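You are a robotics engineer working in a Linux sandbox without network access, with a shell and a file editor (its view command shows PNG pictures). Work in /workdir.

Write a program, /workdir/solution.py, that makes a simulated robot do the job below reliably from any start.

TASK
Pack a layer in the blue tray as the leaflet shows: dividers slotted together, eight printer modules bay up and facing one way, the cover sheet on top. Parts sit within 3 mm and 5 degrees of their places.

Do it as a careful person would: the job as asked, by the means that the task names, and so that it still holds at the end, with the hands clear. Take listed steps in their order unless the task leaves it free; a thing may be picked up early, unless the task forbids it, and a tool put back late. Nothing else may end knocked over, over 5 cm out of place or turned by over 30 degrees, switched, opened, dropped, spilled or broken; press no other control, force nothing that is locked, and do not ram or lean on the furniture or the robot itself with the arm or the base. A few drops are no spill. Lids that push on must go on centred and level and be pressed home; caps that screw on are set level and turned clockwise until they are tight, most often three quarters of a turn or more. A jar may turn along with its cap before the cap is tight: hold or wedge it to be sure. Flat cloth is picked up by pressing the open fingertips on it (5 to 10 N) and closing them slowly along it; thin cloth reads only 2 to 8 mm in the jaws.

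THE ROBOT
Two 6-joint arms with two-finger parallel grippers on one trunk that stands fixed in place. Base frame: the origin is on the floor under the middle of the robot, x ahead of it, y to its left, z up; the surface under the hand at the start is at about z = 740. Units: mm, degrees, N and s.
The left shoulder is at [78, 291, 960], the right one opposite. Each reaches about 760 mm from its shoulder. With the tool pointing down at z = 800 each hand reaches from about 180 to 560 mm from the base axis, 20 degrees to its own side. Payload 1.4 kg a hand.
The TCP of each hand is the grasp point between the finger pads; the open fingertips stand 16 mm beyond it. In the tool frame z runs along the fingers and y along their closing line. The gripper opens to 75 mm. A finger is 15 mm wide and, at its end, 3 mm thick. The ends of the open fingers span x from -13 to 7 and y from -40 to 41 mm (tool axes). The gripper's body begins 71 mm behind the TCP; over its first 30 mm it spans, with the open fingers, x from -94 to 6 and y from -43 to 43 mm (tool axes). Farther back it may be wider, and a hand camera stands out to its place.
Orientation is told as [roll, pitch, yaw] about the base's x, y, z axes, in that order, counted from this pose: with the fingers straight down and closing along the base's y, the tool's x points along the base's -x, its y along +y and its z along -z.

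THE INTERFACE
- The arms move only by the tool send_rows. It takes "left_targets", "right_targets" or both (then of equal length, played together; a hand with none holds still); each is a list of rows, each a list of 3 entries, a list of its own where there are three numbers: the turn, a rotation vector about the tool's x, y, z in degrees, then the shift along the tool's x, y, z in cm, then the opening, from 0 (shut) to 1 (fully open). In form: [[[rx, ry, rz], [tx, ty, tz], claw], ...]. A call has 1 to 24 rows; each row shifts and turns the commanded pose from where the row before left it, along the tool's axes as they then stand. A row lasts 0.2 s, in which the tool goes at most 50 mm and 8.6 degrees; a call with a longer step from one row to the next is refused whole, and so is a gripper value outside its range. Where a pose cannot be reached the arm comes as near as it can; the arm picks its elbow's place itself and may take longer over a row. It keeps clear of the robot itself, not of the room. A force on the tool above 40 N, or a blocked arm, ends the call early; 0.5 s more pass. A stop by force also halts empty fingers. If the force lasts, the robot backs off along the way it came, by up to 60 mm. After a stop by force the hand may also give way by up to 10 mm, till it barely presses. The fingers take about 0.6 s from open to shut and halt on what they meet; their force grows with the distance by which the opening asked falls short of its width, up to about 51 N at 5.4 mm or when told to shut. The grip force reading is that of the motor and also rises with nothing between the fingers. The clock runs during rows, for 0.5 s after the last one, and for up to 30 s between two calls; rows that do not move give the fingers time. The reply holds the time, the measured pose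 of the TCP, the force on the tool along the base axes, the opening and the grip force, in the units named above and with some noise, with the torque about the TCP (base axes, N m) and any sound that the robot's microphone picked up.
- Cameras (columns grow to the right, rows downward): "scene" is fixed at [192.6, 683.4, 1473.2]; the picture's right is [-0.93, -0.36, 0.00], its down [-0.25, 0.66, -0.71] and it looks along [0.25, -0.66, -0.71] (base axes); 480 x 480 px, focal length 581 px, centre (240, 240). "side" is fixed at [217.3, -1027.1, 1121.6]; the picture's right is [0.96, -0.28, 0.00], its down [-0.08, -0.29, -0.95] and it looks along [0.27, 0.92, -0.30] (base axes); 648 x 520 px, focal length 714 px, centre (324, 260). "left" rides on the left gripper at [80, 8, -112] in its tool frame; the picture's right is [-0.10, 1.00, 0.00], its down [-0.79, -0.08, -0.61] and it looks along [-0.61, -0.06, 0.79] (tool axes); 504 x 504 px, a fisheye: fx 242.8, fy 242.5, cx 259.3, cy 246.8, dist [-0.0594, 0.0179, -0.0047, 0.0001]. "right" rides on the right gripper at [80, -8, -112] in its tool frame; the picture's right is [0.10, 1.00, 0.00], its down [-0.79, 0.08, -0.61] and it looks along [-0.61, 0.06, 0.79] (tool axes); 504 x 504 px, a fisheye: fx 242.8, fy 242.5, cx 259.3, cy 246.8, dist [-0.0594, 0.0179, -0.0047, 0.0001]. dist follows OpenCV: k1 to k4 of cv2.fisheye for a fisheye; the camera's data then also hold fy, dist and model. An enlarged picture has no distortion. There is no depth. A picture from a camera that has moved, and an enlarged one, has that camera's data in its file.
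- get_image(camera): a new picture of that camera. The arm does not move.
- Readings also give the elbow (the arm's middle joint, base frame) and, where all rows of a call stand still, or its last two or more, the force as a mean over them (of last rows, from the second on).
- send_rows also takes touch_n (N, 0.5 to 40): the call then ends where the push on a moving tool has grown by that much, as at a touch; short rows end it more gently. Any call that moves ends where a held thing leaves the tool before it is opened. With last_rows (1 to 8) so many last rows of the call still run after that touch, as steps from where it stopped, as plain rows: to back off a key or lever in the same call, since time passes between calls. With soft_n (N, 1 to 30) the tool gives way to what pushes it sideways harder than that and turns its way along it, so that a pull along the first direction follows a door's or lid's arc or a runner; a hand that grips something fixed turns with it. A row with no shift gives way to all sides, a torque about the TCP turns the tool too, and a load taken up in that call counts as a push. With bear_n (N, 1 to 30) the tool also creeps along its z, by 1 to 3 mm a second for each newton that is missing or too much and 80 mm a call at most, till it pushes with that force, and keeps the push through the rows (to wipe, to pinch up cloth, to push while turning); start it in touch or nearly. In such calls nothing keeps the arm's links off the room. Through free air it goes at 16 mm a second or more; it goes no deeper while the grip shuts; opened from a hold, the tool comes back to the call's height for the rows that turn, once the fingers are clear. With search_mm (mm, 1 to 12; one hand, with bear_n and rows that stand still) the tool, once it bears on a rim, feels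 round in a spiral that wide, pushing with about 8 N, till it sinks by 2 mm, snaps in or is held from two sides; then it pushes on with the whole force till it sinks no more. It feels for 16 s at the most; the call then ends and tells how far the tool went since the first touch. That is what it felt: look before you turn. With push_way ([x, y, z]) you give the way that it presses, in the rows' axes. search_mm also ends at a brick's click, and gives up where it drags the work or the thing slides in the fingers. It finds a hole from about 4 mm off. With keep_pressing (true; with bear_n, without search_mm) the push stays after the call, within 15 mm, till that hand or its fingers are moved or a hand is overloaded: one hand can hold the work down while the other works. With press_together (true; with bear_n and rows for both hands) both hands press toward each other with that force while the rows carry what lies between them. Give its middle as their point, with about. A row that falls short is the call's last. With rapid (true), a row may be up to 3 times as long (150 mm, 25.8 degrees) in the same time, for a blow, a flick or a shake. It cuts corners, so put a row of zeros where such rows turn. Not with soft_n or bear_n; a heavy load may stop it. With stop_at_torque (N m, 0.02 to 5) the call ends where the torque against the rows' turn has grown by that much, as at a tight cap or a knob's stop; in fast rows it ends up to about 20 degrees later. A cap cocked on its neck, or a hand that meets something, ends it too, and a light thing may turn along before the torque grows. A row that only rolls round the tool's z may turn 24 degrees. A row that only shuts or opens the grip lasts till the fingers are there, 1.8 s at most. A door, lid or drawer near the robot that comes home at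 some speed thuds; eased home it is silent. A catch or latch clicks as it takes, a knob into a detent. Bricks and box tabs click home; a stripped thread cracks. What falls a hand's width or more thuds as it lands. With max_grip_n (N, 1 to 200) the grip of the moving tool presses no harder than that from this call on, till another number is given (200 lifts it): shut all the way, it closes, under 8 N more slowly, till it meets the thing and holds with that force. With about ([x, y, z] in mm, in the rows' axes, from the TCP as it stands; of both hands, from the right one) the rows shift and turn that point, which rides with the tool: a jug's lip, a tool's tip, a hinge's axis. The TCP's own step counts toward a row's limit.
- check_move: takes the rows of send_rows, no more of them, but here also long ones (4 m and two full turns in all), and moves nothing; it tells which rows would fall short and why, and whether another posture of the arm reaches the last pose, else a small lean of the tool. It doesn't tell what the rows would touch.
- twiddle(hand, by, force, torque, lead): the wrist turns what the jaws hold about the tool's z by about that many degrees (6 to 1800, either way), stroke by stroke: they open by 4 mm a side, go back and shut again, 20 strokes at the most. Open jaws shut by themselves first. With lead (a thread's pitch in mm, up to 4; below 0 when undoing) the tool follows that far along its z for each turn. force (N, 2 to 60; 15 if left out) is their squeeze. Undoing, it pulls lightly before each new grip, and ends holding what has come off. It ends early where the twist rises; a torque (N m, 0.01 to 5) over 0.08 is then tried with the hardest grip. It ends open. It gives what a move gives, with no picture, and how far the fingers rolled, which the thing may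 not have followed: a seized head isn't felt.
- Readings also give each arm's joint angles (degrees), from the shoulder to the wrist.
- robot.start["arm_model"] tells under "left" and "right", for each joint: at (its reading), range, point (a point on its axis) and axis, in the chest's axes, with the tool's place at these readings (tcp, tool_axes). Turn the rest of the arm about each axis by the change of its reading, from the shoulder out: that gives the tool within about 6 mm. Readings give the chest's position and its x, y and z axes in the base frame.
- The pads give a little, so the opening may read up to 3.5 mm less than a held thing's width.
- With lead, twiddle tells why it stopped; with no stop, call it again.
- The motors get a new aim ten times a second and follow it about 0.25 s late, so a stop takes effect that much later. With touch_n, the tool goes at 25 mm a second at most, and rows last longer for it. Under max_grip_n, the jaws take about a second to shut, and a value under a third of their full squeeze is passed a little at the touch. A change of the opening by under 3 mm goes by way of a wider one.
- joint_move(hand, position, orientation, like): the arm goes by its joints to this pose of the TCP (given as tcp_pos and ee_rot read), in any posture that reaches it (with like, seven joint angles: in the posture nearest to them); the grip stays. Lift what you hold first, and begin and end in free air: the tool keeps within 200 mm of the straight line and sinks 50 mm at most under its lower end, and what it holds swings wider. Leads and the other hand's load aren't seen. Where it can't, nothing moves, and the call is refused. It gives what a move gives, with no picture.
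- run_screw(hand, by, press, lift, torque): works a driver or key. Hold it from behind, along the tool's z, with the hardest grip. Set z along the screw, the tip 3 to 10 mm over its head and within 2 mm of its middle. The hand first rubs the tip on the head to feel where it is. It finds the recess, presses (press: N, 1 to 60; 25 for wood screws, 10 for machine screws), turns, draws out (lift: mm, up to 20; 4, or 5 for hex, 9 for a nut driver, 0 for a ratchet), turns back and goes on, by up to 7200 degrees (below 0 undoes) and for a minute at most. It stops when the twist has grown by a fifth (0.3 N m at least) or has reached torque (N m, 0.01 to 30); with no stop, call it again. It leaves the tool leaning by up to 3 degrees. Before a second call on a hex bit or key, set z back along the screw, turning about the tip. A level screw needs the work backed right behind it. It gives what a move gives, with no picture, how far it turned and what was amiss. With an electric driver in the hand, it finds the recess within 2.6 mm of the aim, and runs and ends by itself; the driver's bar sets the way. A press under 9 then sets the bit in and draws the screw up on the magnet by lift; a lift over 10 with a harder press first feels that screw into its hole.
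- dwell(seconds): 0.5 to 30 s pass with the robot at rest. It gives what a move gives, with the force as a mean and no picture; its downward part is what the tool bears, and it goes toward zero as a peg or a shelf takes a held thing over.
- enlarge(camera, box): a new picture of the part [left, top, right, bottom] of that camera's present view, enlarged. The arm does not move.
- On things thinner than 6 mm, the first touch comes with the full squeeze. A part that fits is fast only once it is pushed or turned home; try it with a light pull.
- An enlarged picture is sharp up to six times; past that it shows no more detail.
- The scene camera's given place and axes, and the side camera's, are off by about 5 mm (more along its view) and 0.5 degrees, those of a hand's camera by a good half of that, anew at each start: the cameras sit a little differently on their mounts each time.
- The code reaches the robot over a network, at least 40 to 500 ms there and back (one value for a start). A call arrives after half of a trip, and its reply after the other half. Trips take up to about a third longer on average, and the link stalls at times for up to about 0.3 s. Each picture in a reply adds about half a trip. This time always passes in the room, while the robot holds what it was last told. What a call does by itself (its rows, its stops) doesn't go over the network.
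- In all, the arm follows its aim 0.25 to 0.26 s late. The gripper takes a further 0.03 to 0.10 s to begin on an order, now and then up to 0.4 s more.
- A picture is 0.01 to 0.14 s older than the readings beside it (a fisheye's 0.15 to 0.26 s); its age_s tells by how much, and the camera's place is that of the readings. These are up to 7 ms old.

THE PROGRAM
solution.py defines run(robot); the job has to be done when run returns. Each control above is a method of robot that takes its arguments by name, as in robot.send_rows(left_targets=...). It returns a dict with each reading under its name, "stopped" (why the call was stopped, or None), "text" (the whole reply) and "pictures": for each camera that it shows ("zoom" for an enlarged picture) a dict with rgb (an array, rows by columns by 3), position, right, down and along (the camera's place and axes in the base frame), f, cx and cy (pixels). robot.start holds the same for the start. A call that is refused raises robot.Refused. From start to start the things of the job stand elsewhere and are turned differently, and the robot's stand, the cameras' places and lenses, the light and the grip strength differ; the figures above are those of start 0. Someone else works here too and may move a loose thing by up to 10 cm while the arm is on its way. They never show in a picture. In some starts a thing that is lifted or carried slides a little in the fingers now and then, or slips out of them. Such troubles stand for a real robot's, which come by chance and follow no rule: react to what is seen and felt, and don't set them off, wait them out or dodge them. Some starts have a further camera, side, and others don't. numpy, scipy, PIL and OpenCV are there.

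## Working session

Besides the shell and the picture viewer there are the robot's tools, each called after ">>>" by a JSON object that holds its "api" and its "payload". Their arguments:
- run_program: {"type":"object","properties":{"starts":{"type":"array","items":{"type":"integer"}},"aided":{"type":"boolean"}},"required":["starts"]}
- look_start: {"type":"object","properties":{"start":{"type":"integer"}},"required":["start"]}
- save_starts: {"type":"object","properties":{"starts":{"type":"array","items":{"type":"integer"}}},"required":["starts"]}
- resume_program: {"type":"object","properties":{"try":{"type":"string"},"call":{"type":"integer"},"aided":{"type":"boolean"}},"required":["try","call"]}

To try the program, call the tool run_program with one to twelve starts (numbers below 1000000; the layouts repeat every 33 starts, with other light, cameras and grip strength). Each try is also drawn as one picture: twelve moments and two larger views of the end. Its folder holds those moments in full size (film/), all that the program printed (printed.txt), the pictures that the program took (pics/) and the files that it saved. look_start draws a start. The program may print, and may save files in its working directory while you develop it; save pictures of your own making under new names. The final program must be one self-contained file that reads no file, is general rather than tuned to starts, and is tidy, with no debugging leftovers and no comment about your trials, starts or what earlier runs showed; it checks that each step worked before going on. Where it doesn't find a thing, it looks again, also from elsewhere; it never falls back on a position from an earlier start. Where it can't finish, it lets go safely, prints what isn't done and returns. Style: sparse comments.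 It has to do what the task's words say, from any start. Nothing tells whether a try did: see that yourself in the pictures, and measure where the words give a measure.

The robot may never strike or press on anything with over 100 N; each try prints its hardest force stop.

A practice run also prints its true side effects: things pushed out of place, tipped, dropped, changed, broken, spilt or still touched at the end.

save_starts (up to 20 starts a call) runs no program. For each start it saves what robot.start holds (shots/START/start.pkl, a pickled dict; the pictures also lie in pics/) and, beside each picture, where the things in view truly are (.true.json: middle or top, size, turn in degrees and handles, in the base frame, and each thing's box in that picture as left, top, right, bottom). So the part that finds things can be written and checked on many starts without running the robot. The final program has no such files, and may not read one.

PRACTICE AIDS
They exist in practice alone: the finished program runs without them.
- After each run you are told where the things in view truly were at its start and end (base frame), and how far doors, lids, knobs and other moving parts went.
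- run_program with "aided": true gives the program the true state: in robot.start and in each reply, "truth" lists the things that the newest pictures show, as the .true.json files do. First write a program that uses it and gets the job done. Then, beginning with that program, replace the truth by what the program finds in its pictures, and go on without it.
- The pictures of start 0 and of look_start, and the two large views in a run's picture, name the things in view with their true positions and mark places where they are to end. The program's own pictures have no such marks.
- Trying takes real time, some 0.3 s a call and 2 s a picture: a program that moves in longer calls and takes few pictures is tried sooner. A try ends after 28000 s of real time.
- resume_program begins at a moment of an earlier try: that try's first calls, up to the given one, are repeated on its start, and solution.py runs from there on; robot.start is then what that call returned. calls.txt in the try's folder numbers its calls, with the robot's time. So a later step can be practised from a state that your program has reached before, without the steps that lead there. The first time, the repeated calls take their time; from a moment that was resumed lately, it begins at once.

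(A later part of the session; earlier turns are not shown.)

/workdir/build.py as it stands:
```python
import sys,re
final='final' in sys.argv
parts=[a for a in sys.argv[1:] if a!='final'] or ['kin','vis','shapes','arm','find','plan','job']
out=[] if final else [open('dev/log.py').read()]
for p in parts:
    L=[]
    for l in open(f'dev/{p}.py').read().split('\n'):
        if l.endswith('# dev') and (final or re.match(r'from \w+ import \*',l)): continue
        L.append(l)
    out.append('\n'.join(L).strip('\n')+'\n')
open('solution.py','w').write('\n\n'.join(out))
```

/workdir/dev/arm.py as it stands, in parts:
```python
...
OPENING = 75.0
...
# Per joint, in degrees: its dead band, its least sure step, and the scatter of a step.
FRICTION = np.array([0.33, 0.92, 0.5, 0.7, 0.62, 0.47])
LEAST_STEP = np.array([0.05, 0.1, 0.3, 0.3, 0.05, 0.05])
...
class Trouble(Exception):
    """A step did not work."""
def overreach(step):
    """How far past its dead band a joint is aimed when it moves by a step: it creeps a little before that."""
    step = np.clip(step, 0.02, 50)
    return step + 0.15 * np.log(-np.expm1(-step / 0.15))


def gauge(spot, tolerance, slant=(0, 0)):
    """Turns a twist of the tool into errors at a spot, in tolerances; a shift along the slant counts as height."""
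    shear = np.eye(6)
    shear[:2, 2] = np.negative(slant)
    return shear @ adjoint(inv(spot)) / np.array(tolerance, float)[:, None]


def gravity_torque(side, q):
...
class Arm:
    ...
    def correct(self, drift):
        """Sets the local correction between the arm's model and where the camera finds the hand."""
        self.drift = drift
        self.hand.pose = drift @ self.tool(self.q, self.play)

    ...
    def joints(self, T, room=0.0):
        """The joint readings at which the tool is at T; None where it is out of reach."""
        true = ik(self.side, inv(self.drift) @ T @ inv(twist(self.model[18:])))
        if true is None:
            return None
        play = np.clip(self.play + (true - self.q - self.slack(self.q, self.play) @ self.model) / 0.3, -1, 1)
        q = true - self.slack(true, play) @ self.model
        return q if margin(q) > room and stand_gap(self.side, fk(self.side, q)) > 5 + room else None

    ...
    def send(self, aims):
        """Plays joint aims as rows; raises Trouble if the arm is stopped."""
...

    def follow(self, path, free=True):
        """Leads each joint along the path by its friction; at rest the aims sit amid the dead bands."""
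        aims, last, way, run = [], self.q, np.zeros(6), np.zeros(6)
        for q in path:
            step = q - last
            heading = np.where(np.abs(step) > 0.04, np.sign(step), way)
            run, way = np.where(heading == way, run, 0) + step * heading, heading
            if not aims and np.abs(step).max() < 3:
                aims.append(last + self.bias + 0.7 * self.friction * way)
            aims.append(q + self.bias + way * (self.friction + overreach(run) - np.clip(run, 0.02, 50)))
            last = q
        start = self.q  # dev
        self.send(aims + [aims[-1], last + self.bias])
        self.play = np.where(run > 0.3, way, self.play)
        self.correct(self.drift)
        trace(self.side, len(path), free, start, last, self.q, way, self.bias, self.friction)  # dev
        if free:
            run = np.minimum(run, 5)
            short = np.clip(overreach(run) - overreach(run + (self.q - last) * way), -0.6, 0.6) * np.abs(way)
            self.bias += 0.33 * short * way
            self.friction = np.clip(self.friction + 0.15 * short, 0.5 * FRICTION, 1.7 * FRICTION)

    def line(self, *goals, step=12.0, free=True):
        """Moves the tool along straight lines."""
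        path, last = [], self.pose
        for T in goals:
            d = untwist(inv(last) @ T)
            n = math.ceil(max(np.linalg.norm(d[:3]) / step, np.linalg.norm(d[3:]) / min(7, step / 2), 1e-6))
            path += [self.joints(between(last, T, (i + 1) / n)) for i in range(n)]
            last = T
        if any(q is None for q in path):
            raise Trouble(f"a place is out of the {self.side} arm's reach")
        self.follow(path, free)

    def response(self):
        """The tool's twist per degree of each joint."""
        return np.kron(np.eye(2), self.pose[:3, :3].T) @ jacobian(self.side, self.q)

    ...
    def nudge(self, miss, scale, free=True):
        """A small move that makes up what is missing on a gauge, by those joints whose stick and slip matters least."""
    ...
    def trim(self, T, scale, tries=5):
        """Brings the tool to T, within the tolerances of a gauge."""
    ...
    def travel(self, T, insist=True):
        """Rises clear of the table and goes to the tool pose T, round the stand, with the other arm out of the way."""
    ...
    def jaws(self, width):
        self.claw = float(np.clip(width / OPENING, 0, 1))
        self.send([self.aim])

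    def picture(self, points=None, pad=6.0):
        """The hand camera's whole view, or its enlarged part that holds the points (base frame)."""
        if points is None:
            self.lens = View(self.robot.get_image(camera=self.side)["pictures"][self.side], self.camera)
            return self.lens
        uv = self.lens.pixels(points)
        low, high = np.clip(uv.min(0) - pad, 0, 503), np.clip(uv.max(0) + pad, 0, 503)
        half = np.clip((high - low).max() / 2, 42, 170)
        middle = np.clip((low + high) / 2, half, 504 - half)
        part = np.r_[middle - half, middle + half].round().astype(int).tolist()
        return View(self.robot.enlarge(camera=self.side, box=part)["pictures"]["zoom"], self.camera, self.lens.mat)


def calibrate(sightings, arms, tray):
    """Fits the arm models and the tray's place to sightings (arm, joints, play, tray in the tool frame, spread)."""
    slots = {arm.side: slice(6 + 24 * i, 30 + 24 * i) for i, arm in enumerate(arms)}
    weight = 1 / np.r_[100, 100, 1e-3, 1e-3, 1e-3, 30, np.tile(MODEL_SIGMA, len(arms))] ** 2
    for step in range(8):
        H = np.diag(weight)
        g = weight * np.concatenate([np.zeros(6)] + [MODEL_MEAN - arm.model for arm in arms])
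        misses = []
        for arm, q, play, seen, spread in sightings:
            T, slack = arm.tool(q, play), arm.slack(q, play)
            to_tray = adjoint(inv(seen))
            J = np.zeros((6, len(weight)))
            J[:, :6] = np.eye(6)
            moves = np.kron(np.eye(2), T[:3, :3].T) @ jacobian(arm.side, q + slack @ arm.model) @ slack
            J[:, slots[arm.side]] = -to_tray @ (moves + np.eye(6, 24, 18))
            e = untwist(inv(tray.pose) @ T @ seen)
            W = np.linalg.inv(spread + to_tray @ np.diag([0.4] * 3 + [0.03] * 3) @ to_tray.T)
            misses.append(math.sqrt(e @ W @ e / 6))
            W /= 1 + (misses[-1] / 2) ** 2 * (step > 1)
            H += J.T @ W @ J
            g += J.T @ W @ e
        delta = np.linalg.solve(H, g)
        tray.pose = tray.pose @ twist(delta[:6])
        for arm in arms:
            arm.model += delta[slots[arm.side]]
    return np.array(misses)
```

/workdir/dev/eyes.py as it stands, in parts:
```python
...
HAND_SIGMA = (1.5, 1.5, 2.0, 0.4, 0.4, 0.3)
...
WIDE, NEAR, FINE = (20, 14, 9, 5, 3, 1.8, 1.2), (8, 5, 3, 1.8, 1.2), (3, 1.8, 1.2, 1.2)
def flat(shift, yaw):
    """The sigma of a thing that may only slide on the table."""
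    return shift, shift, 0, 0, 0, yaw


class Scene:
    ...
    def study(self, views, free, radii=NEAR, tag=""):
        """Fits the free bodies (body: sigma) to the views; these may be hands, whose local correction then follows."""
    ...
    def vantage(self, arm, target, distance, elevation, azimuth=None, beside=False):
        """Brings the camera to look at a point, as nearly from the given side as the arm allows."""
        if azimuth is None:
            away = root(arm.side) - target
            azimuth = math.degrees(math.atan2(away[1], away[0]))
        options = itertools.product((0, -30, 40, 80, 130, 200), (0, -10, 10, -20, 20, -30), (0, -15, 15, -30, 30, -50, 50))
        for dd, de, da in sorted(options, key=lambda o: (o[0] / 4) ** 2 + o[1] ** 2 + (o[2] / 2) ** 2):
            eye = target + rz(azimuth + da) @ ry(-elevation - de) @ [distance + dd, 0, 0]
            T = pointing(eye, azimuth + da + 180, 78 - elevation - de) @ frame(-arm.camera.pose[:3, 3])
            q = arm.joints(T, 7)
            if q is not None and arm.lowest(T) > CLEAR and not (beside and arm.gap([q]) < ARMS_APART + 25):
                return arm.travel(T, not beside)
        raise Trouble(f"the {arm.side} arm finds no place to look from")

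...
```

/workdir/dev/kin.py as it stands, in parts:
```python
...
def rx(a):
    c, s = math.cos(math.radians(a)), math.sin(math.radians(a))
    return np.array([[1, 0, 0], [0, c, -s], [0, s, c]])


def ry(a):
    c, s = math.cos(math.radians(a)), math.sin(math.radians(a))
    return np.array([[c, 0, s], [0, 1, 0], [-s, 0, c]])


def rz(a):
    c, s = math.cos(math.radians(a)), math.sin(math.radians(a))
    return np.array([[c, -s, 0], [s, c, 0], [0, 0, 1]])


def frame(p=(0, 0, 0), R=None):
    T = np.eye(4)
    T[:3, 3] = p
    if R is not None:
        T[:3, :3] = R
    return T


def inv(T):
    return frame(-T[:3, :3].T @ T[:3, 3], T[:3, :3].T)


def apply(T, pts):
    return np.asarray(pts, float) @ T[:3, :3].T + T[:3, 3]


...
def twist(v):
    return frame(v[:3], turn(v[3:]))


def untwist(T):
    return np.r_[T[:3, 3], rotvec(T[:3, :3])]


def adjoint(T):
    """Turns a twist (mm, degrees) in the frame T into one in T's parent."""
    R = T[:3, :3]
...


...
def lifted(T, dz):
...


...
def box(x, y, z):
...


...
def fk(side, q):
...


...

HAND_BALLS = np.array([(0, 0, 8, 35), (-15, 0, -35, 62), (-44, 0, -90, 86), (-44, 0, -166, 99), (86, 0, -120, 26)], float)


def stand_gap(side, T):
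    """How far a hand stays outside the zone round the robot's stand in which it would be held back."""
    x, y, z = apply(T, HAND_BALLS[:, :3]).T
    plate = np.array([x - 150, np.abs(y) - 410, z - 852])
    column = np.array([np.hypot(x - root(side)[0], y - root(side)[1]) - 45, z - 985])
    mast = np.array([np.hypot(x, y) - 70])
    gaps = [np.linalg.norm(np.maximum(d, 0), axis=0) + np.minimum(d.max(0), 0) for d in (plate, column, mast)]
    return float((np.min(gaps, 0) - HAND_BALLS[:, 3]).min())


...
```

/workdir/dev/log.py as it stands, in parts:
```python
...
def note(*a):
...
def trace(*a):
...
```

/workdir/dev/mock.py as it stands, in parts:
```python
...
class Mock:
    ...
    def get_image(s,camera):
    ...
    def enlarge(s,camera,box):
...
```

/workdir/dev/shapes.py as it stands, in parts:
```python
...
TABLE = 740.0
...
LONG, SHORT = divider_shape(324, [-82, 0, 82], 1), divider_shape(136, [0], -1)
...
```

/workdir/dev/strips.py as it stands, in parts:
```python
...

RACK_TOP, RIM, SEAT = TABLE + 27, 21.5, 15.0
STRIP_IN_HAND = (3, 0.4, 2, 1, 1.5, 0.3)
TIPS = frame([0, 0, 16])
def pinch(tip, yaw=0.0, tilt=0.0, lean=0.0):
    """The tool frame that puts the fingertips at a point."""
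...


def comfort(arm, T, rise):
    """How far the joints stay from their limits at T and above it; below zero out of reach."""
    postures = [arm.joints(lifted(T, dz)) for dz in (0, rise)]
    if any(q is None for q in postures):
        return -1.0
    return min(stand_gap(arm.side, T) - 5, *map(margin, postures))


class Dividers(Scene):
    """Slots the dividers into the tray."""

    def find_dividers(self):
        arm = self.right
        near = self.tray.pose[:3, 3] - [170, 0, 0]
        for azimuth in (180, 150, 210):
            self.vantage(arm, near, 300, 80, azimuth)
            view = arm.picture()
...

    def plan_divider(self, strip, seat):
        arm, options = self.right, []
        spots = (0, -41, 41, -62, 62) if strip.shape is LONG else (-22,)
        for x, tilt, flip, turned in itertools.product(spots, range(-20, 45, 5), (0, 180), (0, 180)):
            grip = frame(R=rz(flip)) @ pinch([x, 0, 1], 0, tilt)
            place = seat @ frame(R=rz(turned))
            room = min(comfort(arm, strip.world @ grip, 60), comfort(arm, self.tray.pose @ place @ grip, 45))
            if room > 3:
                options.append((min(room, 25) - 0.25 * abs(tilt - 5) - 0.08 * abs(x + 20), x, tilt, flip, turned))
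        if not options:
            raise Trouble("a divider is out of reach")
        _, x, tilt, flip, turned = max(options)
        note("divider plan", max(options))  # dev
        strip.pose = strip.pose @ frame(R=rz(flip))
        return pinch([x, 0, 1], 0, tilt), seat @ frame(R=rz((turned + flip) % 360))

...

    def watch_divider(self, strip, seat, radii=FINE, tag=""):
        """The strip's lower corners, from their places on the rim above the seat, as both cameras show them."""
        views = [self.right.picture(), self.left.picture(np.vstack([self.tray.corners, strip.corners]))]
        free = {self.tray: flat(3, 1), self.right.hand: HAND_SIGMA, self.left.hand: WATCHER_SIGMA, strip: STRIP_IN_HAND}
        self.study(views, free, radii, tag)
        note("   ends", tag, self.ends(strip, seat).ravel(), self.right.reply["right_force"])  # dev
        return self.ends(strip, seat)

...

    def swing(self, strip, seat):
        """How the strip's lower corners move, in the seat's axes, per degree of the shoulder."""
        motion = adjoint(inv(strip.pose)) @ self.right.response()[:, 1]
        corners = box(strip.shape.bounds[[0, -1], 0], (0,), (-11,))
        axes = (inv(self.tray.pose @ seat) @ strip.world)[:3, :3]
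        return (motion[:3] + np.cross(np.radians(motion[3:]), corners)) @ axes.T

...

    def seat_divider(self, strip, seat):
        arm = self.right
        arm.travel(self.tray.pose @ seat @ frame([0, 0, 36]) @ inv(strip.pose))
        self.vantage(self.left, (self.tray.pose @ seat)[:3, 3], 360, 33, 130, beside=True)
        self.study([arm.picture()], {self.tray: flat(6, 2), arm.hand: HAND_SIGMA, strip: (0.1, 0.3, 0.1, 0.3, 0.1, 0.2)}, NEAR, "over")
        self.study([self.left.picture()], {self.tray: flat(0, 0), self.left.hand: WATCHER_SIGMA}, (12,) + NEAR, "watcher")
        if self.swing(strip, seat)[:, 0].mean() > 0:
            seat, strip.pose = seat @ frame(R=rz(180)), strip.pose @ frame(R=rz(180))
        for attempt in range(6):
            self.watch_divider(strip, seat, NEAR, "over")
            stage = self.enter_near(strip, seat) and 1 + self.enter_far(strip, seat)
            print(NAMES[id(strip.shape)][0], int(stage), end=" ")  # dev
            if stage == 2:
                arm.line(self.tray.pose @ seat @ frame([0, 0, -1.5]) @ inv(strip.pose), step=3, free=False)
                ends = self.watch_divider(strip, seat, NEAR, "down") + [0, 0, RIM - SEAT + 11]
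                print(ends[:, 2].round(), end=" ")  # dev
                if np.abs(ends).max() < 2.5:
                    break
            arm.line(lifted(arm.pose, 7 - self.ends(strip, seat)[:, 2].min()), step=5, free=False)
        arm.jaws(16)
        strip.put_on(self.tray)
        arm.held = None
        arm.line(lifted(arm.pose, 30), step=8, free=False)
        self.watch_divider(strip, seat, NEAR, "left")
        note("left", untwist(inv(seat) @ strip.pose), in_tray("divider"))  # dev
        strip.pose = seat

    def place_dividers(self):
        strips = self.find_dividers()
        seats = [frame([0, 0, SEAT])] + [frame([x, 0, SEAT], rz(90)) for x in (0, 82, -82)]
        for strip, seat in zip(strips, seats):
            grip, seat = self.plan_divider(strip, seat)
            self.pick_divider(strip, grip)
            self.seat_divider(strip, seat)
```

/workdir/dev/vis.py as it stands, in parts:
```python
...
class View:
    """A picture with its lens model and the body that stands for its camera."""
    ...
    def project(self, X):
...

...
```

```bash
cd /workdir; cut -d' ' -f3- runs/017_start8/log.txt | paste - - - - -; sed -i "s#in pickle.load(open('runs/016_start8/probe.pkl','rb')):#in pickle.load(open('runs/016_start8/probe.pkl','rb'))+pickle.load(open('runs/017_start8/probe.pkl','rb')):#" dev/t.py; python dev/t.py
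```

```text
-180 90 0 8 x 210 True	-180 90 0 15 x 200 True	-180 90 0 25 x 190 True	-180 90 0 35 x 185 True	-180 90 0 50 x 180 True
-180 90 25 8 x 215 True	-180 90 25 15 x 205 True	-180 90 25 25 x 190 True	-180 90 25 35 x 185 True	-180 90 25 50 x 180 True
-73 90 0 8 x 210 True	-73 90 0 15 x 200 True	-73 90 0 25 x 190 True	-73 90 0 35 x 185 True	-73 90 0 50 x 290 False
-73 90 25 8 x 215 True	-73 90 25 15 x 205 True	-73 90 25 25 x 190 True	-73 90 25 35 x 185 True	-73 90 25 50 x 180 True
-73 45 0 8 x 195 True	-73 45 0 15 x 190 True	-73 45 0 25 x 180 True	-73 45 0 35 x 175 True	-73 45 0 50 x 290 False
-73 45 25 8 x 250 True	-73 45 25 15 x 235 True	-73 45 25 25 x 200 True	-73 45 25 35 x 185 True	-73 45 25 50 x 175 True
-73 0 0 8 x 160 True	-73 0 0 15 x 155 True	-73 0 0 25 x 150 True	-73 0 0 35 x 140 True	-73 0 0 50 x 290 False
-73 0 25 8 x 290 True	-73 0 25 15 x 180 True	-73 0 25 25 x 165 True	-73 0 25 35 x 160 True	-73 0 25 50 x 150 True
40 90 0 8 x 215 True	40 90 0 15 x 200 True	40 90 0 25 x 190 True	40 90 0 35 x 290 False	40 90 0 50 x 290 False
40 90 25 8 x 215 True	40 90 25 15 x 205 True	40 90 25 25 x 190 True	40 90 25 35 x 185 True	40 90 25 50 x 180 True
40 130 0 8 x 250 True	40 130 0 15 x 245 True	40 130 0 25 x 220 True	40 130 0 35 x 195 True	40 130 0 50 x 290 False
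40 130 25 8 x 220 True	40 130 25 15 x 205 True	40 130 25 25 x 185 True	40 130 25 35 x 180 True	40 130 25 50 x 290 False
40 30 0 8 x 185 True	40 30 0 15 x 180 True	40 30 0 25 x 175 True	40 30 0 35 x 290 False	40 30 0 50 x 290 False
40 30 25 8 x 250 True	40 30 25 15 x 250 True	40 30 25 25 x 190 True	40 30 25 35 x 180 True	40 30 25 50 x 170 True
-200 -45 0 8 x 195 True	-200 -45 0 15 x 185 True	-200 -45 0 25 x 180 True	-200 -45 0 35 x 175 True	-200 -45 0 50 x 170 True
-200 -45 25 8 x 250 True	-200 -45 25 15 x 240 True	-200 -45 25 25 x 195 True	-200 -45 25 35 x 185 True	-200 -45 25 50 x 175 True
1154 202
[141. 851.  34. 980. 404. 777.] [[-8.0, 21.0, 44.0], [-21.0, -24.0, 71.0], [-28.0, -53.0, 83.0], [-79.0, -76.0, 78.0], [-44.0, -170.0, 77.0], [84.0, -129.0, 36.0]] 204.65616995175498
bad with clearance>0 [1.55 1.55 1.55 1.9  2.41 2.47 3.17 3.35 4.25 6.33] good with <0 [-26.08 -25.69 -23.19 -21.3  -20.55 -20.27 -20.27 -19.06 -14.64 -10.22]
0 [ 0.  0. -1.] 224
8 [-0.14  0.   -0.99] 215
15 [-0.26  0.   -0.97] 206
25 [-0.42  0.   -0.91] 195
35 [-0.57  0.   -0.82] 189
```

```bash
cd /workdir; python - <<'E'
s=open('dev/kin.py').read()
a=s.index('HAND_BALLS = ');b=s.index('def stand_gap')
s=s[:a]+'''HAND_BALLS = np.array([(-8, 0, 21, 44), (-21, 0, -24, 71), (-28, 0, -53, 83), (-79, 0, -76, 78), (-44, 0, -170, 77),
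                       (84, 0, -129, 36)], float)


'''+s[b:]
s=s.replace("[x - 150, np.abs(y) - 410, z - 852]","[x - 141, np.abs(y) - 405, z - 851, 777 - z]").replace("- 45, z - 985]","- 35, z - 980]")
open('dev/kin.py','w').write(s)

s=open('dev/arm.py').read()
s=s.replace("stand_gap(self.side, fk(self.side, q)) > 5 + room else None","stand_gap(self.side, fk(self.side, q)) > 3 + room else None")
a=s.index("    def follow(self");b=s.index("    def line(self")
s=s[:a]+'''    def follow(self, path, free=True):
        """Leads each joint along the path by its friction; at rest the aims sit amid the dead bands."""
        aims, start, last, way, run = [], self.q, self.q, np.zeros(6), np.zeros(6)
        for q in path:
            step, lead = q - last, self.friction.copy()
            lead[1] *= 0.25 + gravity_torque(self.side, q)[1] / 11
            heading = np.where(np.abs(step) > 0.04, np.sign(step), way)
            run, way = np.where(heading == way, run, 0) + step * heading, heading
            if not aims and np.abs(step).max() < 3:
                aims.append(last + self.bias + 0.7 * lead * way)
            aims.append(q + self.bias + way * (lead + overreach(run) - np.clip(run, 0.02, 50)))
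            last = q
        self.send(aims + [aims[-1], last + self.bias])
        self.play = np.where(run > 0.3, way, self.play)
        self.correct(self.drift)
        trace(self.side, len(path), free, start, last, self.q, way, self.bias, self.friction)  # dev
        if free:
            run = np.minimum(run, 5)
            short = np.clip(overreach(run) - overreach(run + (self.q - last) * way), -0.6, 0.6) * np.abs(way)
            creep = (self.q - start) * (way == 0)
            creep = np.clip(creep - np.clip(creep, -0.06, 0.06), -0.3, 0.3)
            self.bias = np.clip(self.bias + 0.33 * short * way - 1.2 * creep, -0.9, 0.9)
            self.friction = np.clip(self.friction + 0.15 * short - 0.3 * np.abs(creep), 0.5 * FRICTION, 1.7 * FRICTION)

'''+s[b:]
a=s.index("    def picture(self");b=s.index("def calibrate(")
s=s[:a]+'''    def picture(self, points=None, pad=0.05):
        """The hand camera's whole view, or its enlarged part that holds the points (base frame)."""
        if points is None:
            self.lens = View(self.robot.get_image(camera=self.side)["pictures"][self.side], self.camera)
            return self.lens
        X = apply(inv(self.camera.world), points)
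        slopes = np.clip(X[:, :2] / np.maximum(X[:, 2:], 1), -1.3, 1.3)
        middle, half = (slopes.min(0) + slopes.max(0)) / 2, max(np.ptp(slopes, axis=0).max() / 2 + pad, 0.18)
        uv = np.clip(self.lens.project(np.array([(middle[0] + s * half, middle[1], 1) for s in (-1, 0, 1)])), 6, 497)
        row = (uv[:, 1].min() + uv[:, 1].max()) / 2
        part = [round(v) for v in (uv[0, 0], row - 5, uv[2, 0], row + 5)]
        return View(self.robot.enlarge(camera=self.side, box=part)["pictures"]["zoom"], self.camera, self.lens.mat)


'''+s[b:]
s=s.replace("FRICTION = np.array([0.33, 0.92, 0.5, 0.7, 0.62, 0.47])","FRICTION = np.array([0.36, 0.92, 0.47, 0.66, 0.64, 0.5])")
open('dev/arm.py','w').write(s)

s=open('dev/eyes.py').read()
s=s.replace("78 - elevation - de)","66 - elevation - de)")
open('dev/eyes.py','w').write(s)

s=open('dev/strips.py').read()
s=s.replace("RACK_TOP, RIM, SEAT = TABLE + 27, 21.5, 15.0","RACK_TOP, RIM, SEAT = TABLE + 27, 22.5, 15.0")
a=s.index("def comfort");b=s.index("class Dividers")
s=s[:a]+'''def comfort(arm, T, rise):
    """How far the joints stay from their limits at T and above it; below zero out of reach."""
    postures = [arm.joints(lifted(T, dz)) for dz in (0, rise)]
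    if any(q is None for q in postures):
        return -1.0
    return min(stand_gap(arm.side, fk(arm.side, postures[0])), *map(margin, postures))


'''+s[b:]
a=s.index("    def plan_divider");b=s.index("    def watch_divider")
s=s[:a]+'''    def plan_divider(self, strip, seat, shove=0.0):
        """The best (merit, grip along the strip, tilt, lean in the rack, flip, turn) to take a divider to its seat."""
        arm, options = self.right, []
        spots = (0, -41, 41, -62, 62) if strip.shape is LONG else (-22,)
        for x, tilt, flip, turned in itertools.product(spots, range(-20, 45, 5), (0, 180), (0, 180)):
            grip = pinch([x, 0, 1], 0, tilt)
            there = comfort(arm, self.tray.pose @ seat @ frame(R=rz(turned)) @ grip, 45)
            for lean in (0, 5, -5, 9, -9, 13, -13) if there > 3 else ():
                room = min(there, comfort(arm, frame([shove, 0, 0]) @ strip.world @ frame(R=rz(flip) @ rx(lean)) @ grip, 60))
                if room > 5:
                    options.append((min(room, 25) - 0.25 * abs(tilt - 5) - 0.08 * abs(x + 20) - abs(lean), x, tilt, lean, flip, turned))
                    break
        return max(options, default=None)

    def pick_divider(self, strip, grip, lean, shove):
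        """Pinches a divider and draws it out of the rack, after pushing the rack away from the robot by shove."""
        arm, leaning = self.right, frame(R=rx(lean))
        arm.jaws(OPENING)
        arm.travel(strip.world @ leaning @ lifted(grip, 60))
        self.study([arm.picture()], {strip: flat(5, 1.5), arm.hand: HAND_SIGMA}, NEAR, "strip")
        arm.jaws(22)
        arm.line(strip.world @ leaning @ lifted(grip, 18))
        self.study([arm.picture()], {strip: flat(2, 0.7), arm.hand: HAND_SIGMA}, FINE, "strip")
        arm.line(strip.world @ leaning @ grip, step=6)
        arm.trim(strip.world @ leaning @ grip, gauge(TIPS, (2.5, 1.2, 1.5, 1.5, 1.5, 0.7)))
        arm.jaws(0)
        x, _, z, _, pitch, _ = untwist(inv(strip.world @ leaning @ grip) @ arm.pose)
        note("gripped", arm.width, untwist(inv(strip.world @ leaning @ grip) @ arm.pose))  # dev
        if not 1.0 < arm.width < 6:
            raise Trouble("a divider was missed")
        strip.pose, strip.on, arm.held = inv(grip @ twist([x, 0, z, 0, pitch, 0])), arm.hand, strip
        if shove:
            arm.line(frame([shove, 0, 0]) @ arm.pose, step=4, free=False)
        arm.line(strip.world @ lifted(inv(strip.pose), 16), step=6, free=False)

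'''+s[b:]
a=s.index("    def swing(self");b=s.index("    def seat_divider")
s=s[:a]+'''    def swing(self, strip, seat, joint=1):
        """How the strip's lower corners move, in the seat's axes, per degree of a joint."""
        motion = adjoint(inv(strip.pose)) @ self.right.response()[:, joint]
        corners = box(strip.shape.bounds[[0, -1], 0], (0,), (-11,))
        axes = (inv(self.tray.pose @ seat) @ strip.world)[:3, :3]
        return (motion[:3] + np.cross(np.radians(motion[3:]), corners)) @ axes.T

    def dip(self, strip, seat, end, depth):
        """Lowers an end between its ribs by the shoulder alone, whose path has no scatter, wagging it a little."""
        arm, wag = self.right, min(1.2 / abs(self.swing(strip, seat, 5)[end, 1]), 1.3)
        for attempt in range(2):
            height, rate = self.ends(strip, seat)[end, 2], -self.swing(strip, seat)[end, 2]
            heights = np.linspace(min(height, 1.0), -depth - 2 * attempt, 10)
            arm.follow([arm.q + [0, (height - h) / rate, 0, 0, 0, wag * s]
                        for h, s in zip(heights, (0, 1, 1, -1, -1, 1, 1, -1, -1, 0))], free=False)
            ends = self.watch_divider(strip, seat, NEAR, "dip")[:end + 1]
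            if np.abs(ends[:, 1]).max() > 2.5 or ends[0, 0] > 2.8:
                return False
            if ends[:, 2].max() < -3.2:
                return True
        return False

    def enter_near(self, strip, seat):
        """Tilts the strip and dips its near end between the ribs."""
        arm, half, hover = self.right, strip.shape.bounds[-1, 0], 3.0
        corner, pitch = frame([-half, 0, -11]), math.degrees(5.5 / half)
        for attempt in range(5):
            motion = self.swing(strip, seat)[0]
            slant = motion[:2] / motion[2]
            place = frame([1.1 - half + hover * slant[0], hover * slant[1], RIM - SEAT + hover], ry(-pitch))
            goal = self.tray.pose @ seat @ place @ inv(corner) @ inv(strip.pose)
            scale = gauge(strip.pose @ corner @ frame(R=ry(pitch)), (0.8, 0.7, 1.6, 2.5, pitch / 6, pitch / 10), slant)
            note("   steer", scale @ untwist(inv(arm.pose) @ goal))  # dev
            if attempt and np.abs(scale @ untwist(inv(arm.pose) @ goal)).max() < 1.3:
                break
            arm.trim(goal, scale)
            self.watch_divider(strip, seat, tag="steer")
        return self.dip(strip, seat, 0, 7.0)

    def enter_far(self, strip, seat):
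        """Slides the near end up to the wall, brings the far end over its ribs, and dips it."""
        half = strip.shape.bounds[-1, 0]
        for attempt in range(4):
            (near, far), motion = self.ends(strip, seat), self.swing(strip, seat)
            slant = motion[1, :2] / motion[1, 2]
            gap, aside = np.array([near[0], far[1]]) - slant * far[2]
            push = gap + 1.8 if gap > (0.3 if attempt else -0.8) else 0.0
            if push == 0 and abs(aside) < 1.0 and far[2] > 0:
                break
            rise = np.clip(far[2], 2, 5) - far[2]
            tolerance = np.array([0.9, 0.5, 1.3, 2.5, 35 / half, 25 / half])
            turns = np.degrees([0, -(rise + 0.5 * (near[2] + 6)), -aside + slant[1] * rise]) / (2 * half)
            miss = np.r_[-push, -aside, rise, turns] / tolerance
            self.right.nudge(miss, gauge(strip.pose @ frame([half, 0, -11]), tolerance, slant), free=False)
            if self.watch_divider(strip, seat, tag="align")[0, 2] > -2:
                return False
        return self.dip(strip, seat, 1, 8.0)

'''+s[b:]
a=s.index("    def place_dividers")
s=s[:a]+'''    def place_dividers(self):
        strips = self.find_dividers()
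        seats = [frame([0, 0, SEAT])] + [frame([x, 0, SEAT], rz(90)) for x in (0, 82, -82)]
        for i, (strip, seat) in enumerate(zip(strips, seats)):
            plan, shove = self.plan_divider(strip, seat), 0
            note("divider plan", plan)  # dev
            if plan is None:
                raise Trouble("a divider is out of reach")
            while i == 1 and shove < 45 and (self.plan_divider(strips[-1], seats[-1], shove) or [-99])[0] < 3:
                shove += 5
            _, x, tilt, lean, flip, turned = plan
            strip.pose = strip.pose @ frame(R=rz(flip))
            self.pick_divider(strip, pinch([x, 0, 1], 0, tilt), lean, shove)
            if shove:
                note("shoved", shove)  # dev
                for other in strips[i + 1:]:
                    other.pose = frame([shove, 0, 0]) @ other.pose
                self.tray = self.tray
            self.seat_divider(strip, seat @ frame(R=rz(turned)))
'''
s=s.replace('''{self.tray: flat(6, 2), arm.hand: HAND_SIGMA, strip: (0.1, 0.3, 0.1, 0.3, 0.1, 0.2)}, NEAR, "over")''','''{self.tray: flat(10, 3), arm.hand: HAND_SIGMA, strip: (0.1, 0.3, 0.1, 0.3, 0.1, 0.2)}, WIDE, "over")''')
s=s.replace("+ [0, 0, RIM - SEAT + 11]\n                print","+ [0, 0, RIM - SEAT + 11]\n                print")
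open('dev/strips.py','w').write(s)
E
python build.py kin vis shapes arm find eyes strips x2; export OMP_NUM_THREADS=1 OPENBLAS_NUM_THREADS=1; (time timeout 150 python dev/mock.py 2) 2>&1 | tail -12; grep -E 'ends|plan|shove' runs/mock_start2/log.txt | cut -c1-150 | head -20
```

```text
real	2m30.042s
user	1m27.590s
sys	0m56.404s
[44 61] divider plan (23.4, 0, 5, 0, 180, 180)
[60 81]    ends over [-0.31  0.97 15.53 -0.31  0.98 15.16] [0, 0, 0]
[63 82]    ends steer [ 1.32 -1.47  2.32  1.14 -1.84 13.2 ] [0, 0, 0]
[66 86]    ends dip [ 0.39  4.81 -7.18  0.26  4.04  2.03] [0, 0, 0]
[69 87]    ends over [ 0.55  4.15  8.45  0.41  3.58 17.98] [0, 0, 0]
[72 89]    ends steer [ 1.43 -1.85  2.61  1.27 -2.35 13.  ] [0, 0, 0]
[75 92]    ends dip [ 0.46  4.46 -7.04  0.34  3.61  1.7 ] [0, 0, 0]
[78 94]    ends over [ 0.6   3.76  8.65  0.47  2.98 17.58] [0, 0, 0]
[81 95]    ends steer [ 1.47 -2.03  2.85  1.32 -2.75 12.68] [0, 0, 0]
[84 98]    ends dip [ 0.53  4.39 -6.92  0.42  3.37  1.22] [0, 0, 0]
[87 100]    ends over [ 0.63  3.6   8.73  0.52  2.58 17.08] [0, 0, 0]
[91 103]    ends steer [ 0.92 -2.19  3.46  0.77 -2.59 13.41] [0, 0, 0]
[94 106]    ends dip [-0.09  4.54 -6.82 -0.19  3.85  1.31] [0, 0, 0]
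[97 108]    ends over [ 0.03  3.69  8.76 -0.08  2.96 17.15] [0, 0, 0]
[104 115]    ends steer [ 2.45 -1.87  2.31  2.23 -2.57 13.99] [0, 0, 0]
[111 122]    ends steer [ 0.84 -2.24  3.67  0.71 -2.74 12.88] [0, 0, 0]
[114 125]    ends dip [-0.22  4.61 -6.7  -0.31  3.72  0.59] [0, 0, 0]
[117 127]    ends over [-0.03  3.59  8.71 -0.12  2.9  16.38] [0, 0, 0]
[121 130]    ends steer [ 2.3  -1.54  2.14  2.07 -2.06 14.3 ] [0, 0, 0]
[124 133]    ends dip [ 1.39  4.38 -7.05  1.22  3.6   3.58] [0, 0, 0]
```

>>> {"api": "run_program", "payload": {"starts": [8,2,5,21], "aided": true}}

```text
start 8: the program ran to its end; ended at 783 s after 578 calls; force stops 0; side effects: none; picture: runs/018_start8/film.png
truly, at the start (base frame, mm): blue layer tray middle [474.0, -207.0, 751.0], turned -88.0 degrees; long divider middle [356.0, -228.0, 756.0], turned -88.0 degrees; short divider middle [326.0, -229.0, 756.0], turned -88.0 degrees; short divider middle [296.0, -231.0, 756.0], turned -88.0 degrees; short divider middle [266.0, -232.0, 756.0], turned -88.0 degrees; finished printer module middle [556.0, 236.0, 756.0], turned -169.0 degrees; finished printer module middle [263.0, -98.0, 756.0], turned -168.0 degrees; finished printer module middle [357.0, 197.0, 758.0], turned 95.0 degrees; finished printer module middle [355.0, 30.0, 759.0], turned -88.0 degrees; finished printer module middle [661.0, 89.0, 756.0], turned 133.0 degrees; finished printer module middle [443.0, 32.0, 759.0], turned -90.0 degrees; finished printer module middle [529.0, 135.0, 759.0], turned -89.0 degrees; finished printer module middle [531.0, 33.0, 759.0], turned -93.0 degrees; cover sheet middle [353.0, -526.0, 776.0], turned -16.0 degrees; divider rack middle [311.0, -230.0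, 746.0], turned -88.0 degrees; feed card middle [397.0, 82.0, 741.0], turned -89.0 degrees
truly, at the end (base frame, mm): blue layer tray middle [472.0, -207.0, 751.0], turned -88.0 degrees; long divider middle [475.0, -212.0, 755.0], turned -92.0 degrees; short divider middle [472.0, -206.0, 768.0], turned -178.0 degrees; short divider middle [472.0, -276.0, 762.0], turned -180.0 degrees; short divider middle [472.0, -124.0, 764.0], turned -178.0 degrees; finished printer module middle [556.0, 236.0, 756.0], turned -169.0 degrees; finished printer module middle [263.0, -98.0, 756.0], turned -168.0 degrees; finished printer module middle [357.0, 197.0, 758.0], turned 95.0 degrees; finished printer module middle [355.0, 30.0, 759.0], turned -88.0 degrees; finished printer module middle [661.0, 89.0, 756.0], turned 133.0 degrees; finished printer module middle [443.0, 32.0, 759.0], turned -90.0 degrees; finished printer module middle [529.0, 135.0, 759.0], turned -89.0 degrees; finished printer module middle [531.0, 33.0, 759.0], turned -93.0 degrees; cover sheet middle [353.0, -526.0, 776.0], turned -16.0 degrees; feed card middle [397.0, 82.0, 741.0], turned -89.0 degrees; divider rack middle [310.0, -230.0, 746.0], turned -88.0 degrees
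L 0 L 0 L 0 L 0 L 0 L 0 S 1 S 0 S 1 S 1 S 1 S 1 S 0 S 1 S 1 S 1 S 1 S 1 S 2 [7. 8.] S 2 [7. 7.] S 2 [7. 7.] S 2 [7. 7.] S 2 [7. 7.] S 2 [7. 7.] [ 5.  3. 15.]/-4/90 [-1.  0. 28.]/-90/5 [69. -2. 22.]/-92/93 [-83.   3.  24.]/-90/8

start 2: the program ran to its end; ended at 278 s after 201 calls; force stops 0; side effects: none; picture: runs/018_start2/film.png
truly, at the start (base frame, mm): blue layer tray middle [406.0, -286.0, 751.0], turned -93.0 degrees; long divider middle [285.0, -263.0, 756.0], turned -84.0 degrees; short divider middle [255.0, -266.0, 756.0], turned -84.0 degrees; short divider middle [226.0, -269.0, 756.0], turned -84.0 degrees; short divider middle [196.0, -273.0, 756.0], turned -84.0 degrees; finished printer module middle [186.0, 76.0, 759.0], turned -80.0 degrees; finished printer module middle [195.0, -114.0, 756.0], turned -81.0 degrees; finished printer module middle [366.0, 187.0, 756.0], turned 5.0 degrees; finished printer module middle [325.0, -36.0, 759.0], turned 37.0 degrees; finished printer module middle [405.0, 86.0, 759.0], turned -94.0 degrees; finished printer module middle [544.0, 78.0, 758.0], turned 162.0 degrees; finished printer module middle [560.0, 214.0, 756.0], turned 113.0 degrees; finished printer module middle [479.0, -48.0, 759.0], turned 82.0 degrees; cover sheet middle [354.0, -567.0, 776.0], turned 4.0 degrees; feed card middle [360.0, 35.0, 741.0], turned -90.0 degrees; divider rack middle [240.0, -268.0, 746.0], turned -84.0 degrees
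truly, at the end (base frame, mm): blue layer tray middle [406.0, -286.0, 751.0], turned -93.0 degrees; long divider middle [406.0, -286.0, 755.0], turned -93.0 degrees; short divider middle [406.0, -286.0, 755.0], turned 176.0 degrees; short divider middle [236.0, -270.0, 756.0], turned -84.0 degrees; short divider middle [206.0, -273.0, 756.0], turned -84.0 degrees; finished printer module middle [195.0, -114.0, 756.0], turned -81.0 degrees; finished printer module middle [366.0, 187.0, 756.0], turned 5.0 degrees; finished printer module middle [325.0, -36.0, 759.0], turned 37.0 degrees; finished printer module middle [405.0, 86.0, 759.0], turned -94.0 degrees; finished printer module middle [544.0, 78.0, 758.0], turned 162.0 degrees; finished printer module middle [560.0, 214.0, 756.0], turned 113.0 degrees; finished printer module middle [479.0, -48.0, 759.0], turned 82.0 degrees; cover sheet middle [354.0, -567.0, 776.0], turned 4.0 degrees; divider rack middle [252.0, -268.0, 746.0], turned -84.0 degrees; power plug middle [354.0, 426.0, 746.0], turned -90.0 degrees; usb plug middle [354.0, 484.0, 744.0], turned -90.0 degrees
L 0 L 0 L 2 [1. 1.] S 1 S 2 [1. 0.] TROUBLE a divider was missed
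[ 0.  0. 15.]/0/0 [ 0.  0. 15.]/-91/0

start 5: the program ran to its end; ended at 306 s after 224 calls; force stops 0; side effects: none; picture: runs/018_start5/film.png
truly, at the start (base frame, mm): blue layer tray middle [531.0, -193.0, 751.0], turned 92.0 degrees; long divider middle [402.0, -166.0, 756.0], turned -82.0 degrees; short divider middle [373.0, -170.0, 756.0], turned -82.0 degrees; short divider middle [343.0, -175.0, 756.0], turned -82.0 degrees; short divider middle [313.0, -179.0, 756.0], turned -82.0 degrees; finished printer module middle [351.0, 267.0, 759.0], turned -89.0 degrees; finished printer module middle [538.0, 52.0, 756.0], turned 105.0 degrees; finished printer module middle [429.0, 316.0, 760.0], turned 78.0 degrees; finished printer module middle [362.0, 165.0, 759.0], turned 24.0 degrees; finished printer module middle [527.0, 282.0, 759.0], turned -89.0 degrees; finished printer module middle [535.0, 180.0, 759.0], turned -86.0 degrees; finished printer module middle [632.0, 342.0, 758.0], turned -19.0 degrees; finished printer module middle [649.0, 189.0, 758.0], turned 14.0 degrees; cover sheet middle [447.0, -440.0, 776.0], turned -6.0 degrees; divider rack middle [358.0, -172.0, 746.0], turned -82.0 degrees; feed card middle [486.0, 227.0, 741.0], turned -85.0 degrees
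truly, at the end (base frame, mm): blue layer tray middle [531.0, -193.0, 751.0], turned 92.0 degrees; long divider middle [531.0, -193.0, 755.0], turned -88.0 degrees; short divider middle [531.0, -193.0, 755.0], turned -178.0 degrees; short divider middle [533.0, -276.0, 755.0], turned -179.0 degrees; short divider middle [529.0, -111.0, 755.0], turned -179.0 degrees; finished printer module middle [351.0, 267.0, 759.0], turned -89.0 degrees; finished printer module middle [538.0, 52.0, 756.0], turned 105.0 degrees; finished printer module middle [429.0, 316.0, 760.0], turned 78.0 degrees; finished printer module middle [362.0, 165.0, 759.0], turned 24.0 degrees; finished printer module middle [527.0, 282.0, 759.0], turned -89.0 degrees; finished printer module middle [535.0, 180.0, 759.0], turned -86.0 degrees; finished printer module middle [632.0, 342.0, 758.0], turned -19.0 degrees; finished printer module middle [649.0, 189.0, 758.0], turned 14.0 degrees; cover sheet middle [447.0, -440.0, 776.0], turned -6.0 degrees; divider rack middle [359.0, -172.0, 746.0], turned -82.0 degrees; feed card middle [486.0, 227.0, 741.0], turned -85.0 degrees
L 0 L 2 [1. 0.] S 2 [1. 0.] S 2 [0. 0.] S 2 [1. 0.] [ 0.  0. 15.]/0/0 [ 0.  0. 15.]/-90/0 [83. -1. 15.]/-91/0 [-82.   1.  15.]/-91/0

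start 21: the program ran to its end; ended at 241 s after 185 calls; force stops 0; side effects: none; picture: runs/018_start21/film.png
truly, at the start (base frame, mm): blue layer tray middle [417.0, -77.0, 751.0], turned -93.0 degrees; long divider middle [264.0, -76.0, 756.0], turned -92.0 degrees; short divider middle [234.0, -75.0, 756.0], turned -92.0 degrees; short divider middle [204.0, -74.0, 756.0], turned -92.0 degrees; short divider middle [174.0, -73.0, 756.0], turned -92.0 degrees; finished printer module middle [367.0, 394.0, 756.0], turned 44.0 degrees; finished printer module middle [215.0, 167.0, 759.0], turned -38.0 degrees; finished printer module middle [242.0, 345.0, 758.0], turned -83.0 degrees; finished printer module middle [469.0, 399.0, 756.0], turned 79.0 degrees; finished printer module middle [405.0, 286.0, 759.0], turned -94.0 degrees; finished printer module middle [405.0, 184.0, 759.0], turned -91.0 degrees; finished printer module middle [613.0, 328.0, 756.0], turned 109.0 degrees; finished printer module middle [513.0, 190.0, 759.0], turned 126.0 degrees; cover sheet middle [445.0, -427.0, 776.0], turned 6.0 degrees; divider rack middle [219.0, -75.0, 746.0], turned -92.0 degrees; feed card middle [360.0, 235.0, 741.0], turned -90.0 degrees
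truly, at the end (base frame, mm): blue layer tray middle [417.0, -76.0, 751.0], turned -93.0 degrees; long divider middle [419.0, -27.0, 766.0], turned -93.0 degrees; short divider middle [233.0, -75.0, 756.0], turned -92.0 degrees; short divider middle [203.0, -74.0, 756.0], turned -92.0 degrees; short divider middle [173.0, -73.0, 756.0], turned -92.0 degrees; finished printer module middle [367.0, 394.0, 756.0], turned 44.0 degrees; finished printer module middle [215.0, 167.0, 759.0], turned -38.0 degrees; finished printer module middle [242.0, 345.0, 758.0], turned -83.0 degrees; finished printer module middle [469.0, 399.0, 756.0], turned 79.0 degrees; finished printer module middle [405.0, 286.0, 759.0], turned -94.0 degrees; finished printer module middle [405.0, 184.0, 759.0], turned -91.0 degrees; finished printer module middle [613.0, 328.0, 756.0], turned 109.0 degrees; finished printer module middle [513.0, 190.0, 759.0], turned 126.0 degrees; cover sheet middle [445.0, -427.0, 776.0], turned 6.0 degrees; divider rack middle [218.0, -75.0, 746.0], turned -92.0 degrees; network lead middle [255.0, 490.0, 743.0]
L 0 L 0 L 0 L 1 L 0 L 0 TROUBLE a place is out of the right arm's reach
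[-49.  -1.  26.]/0/4
```

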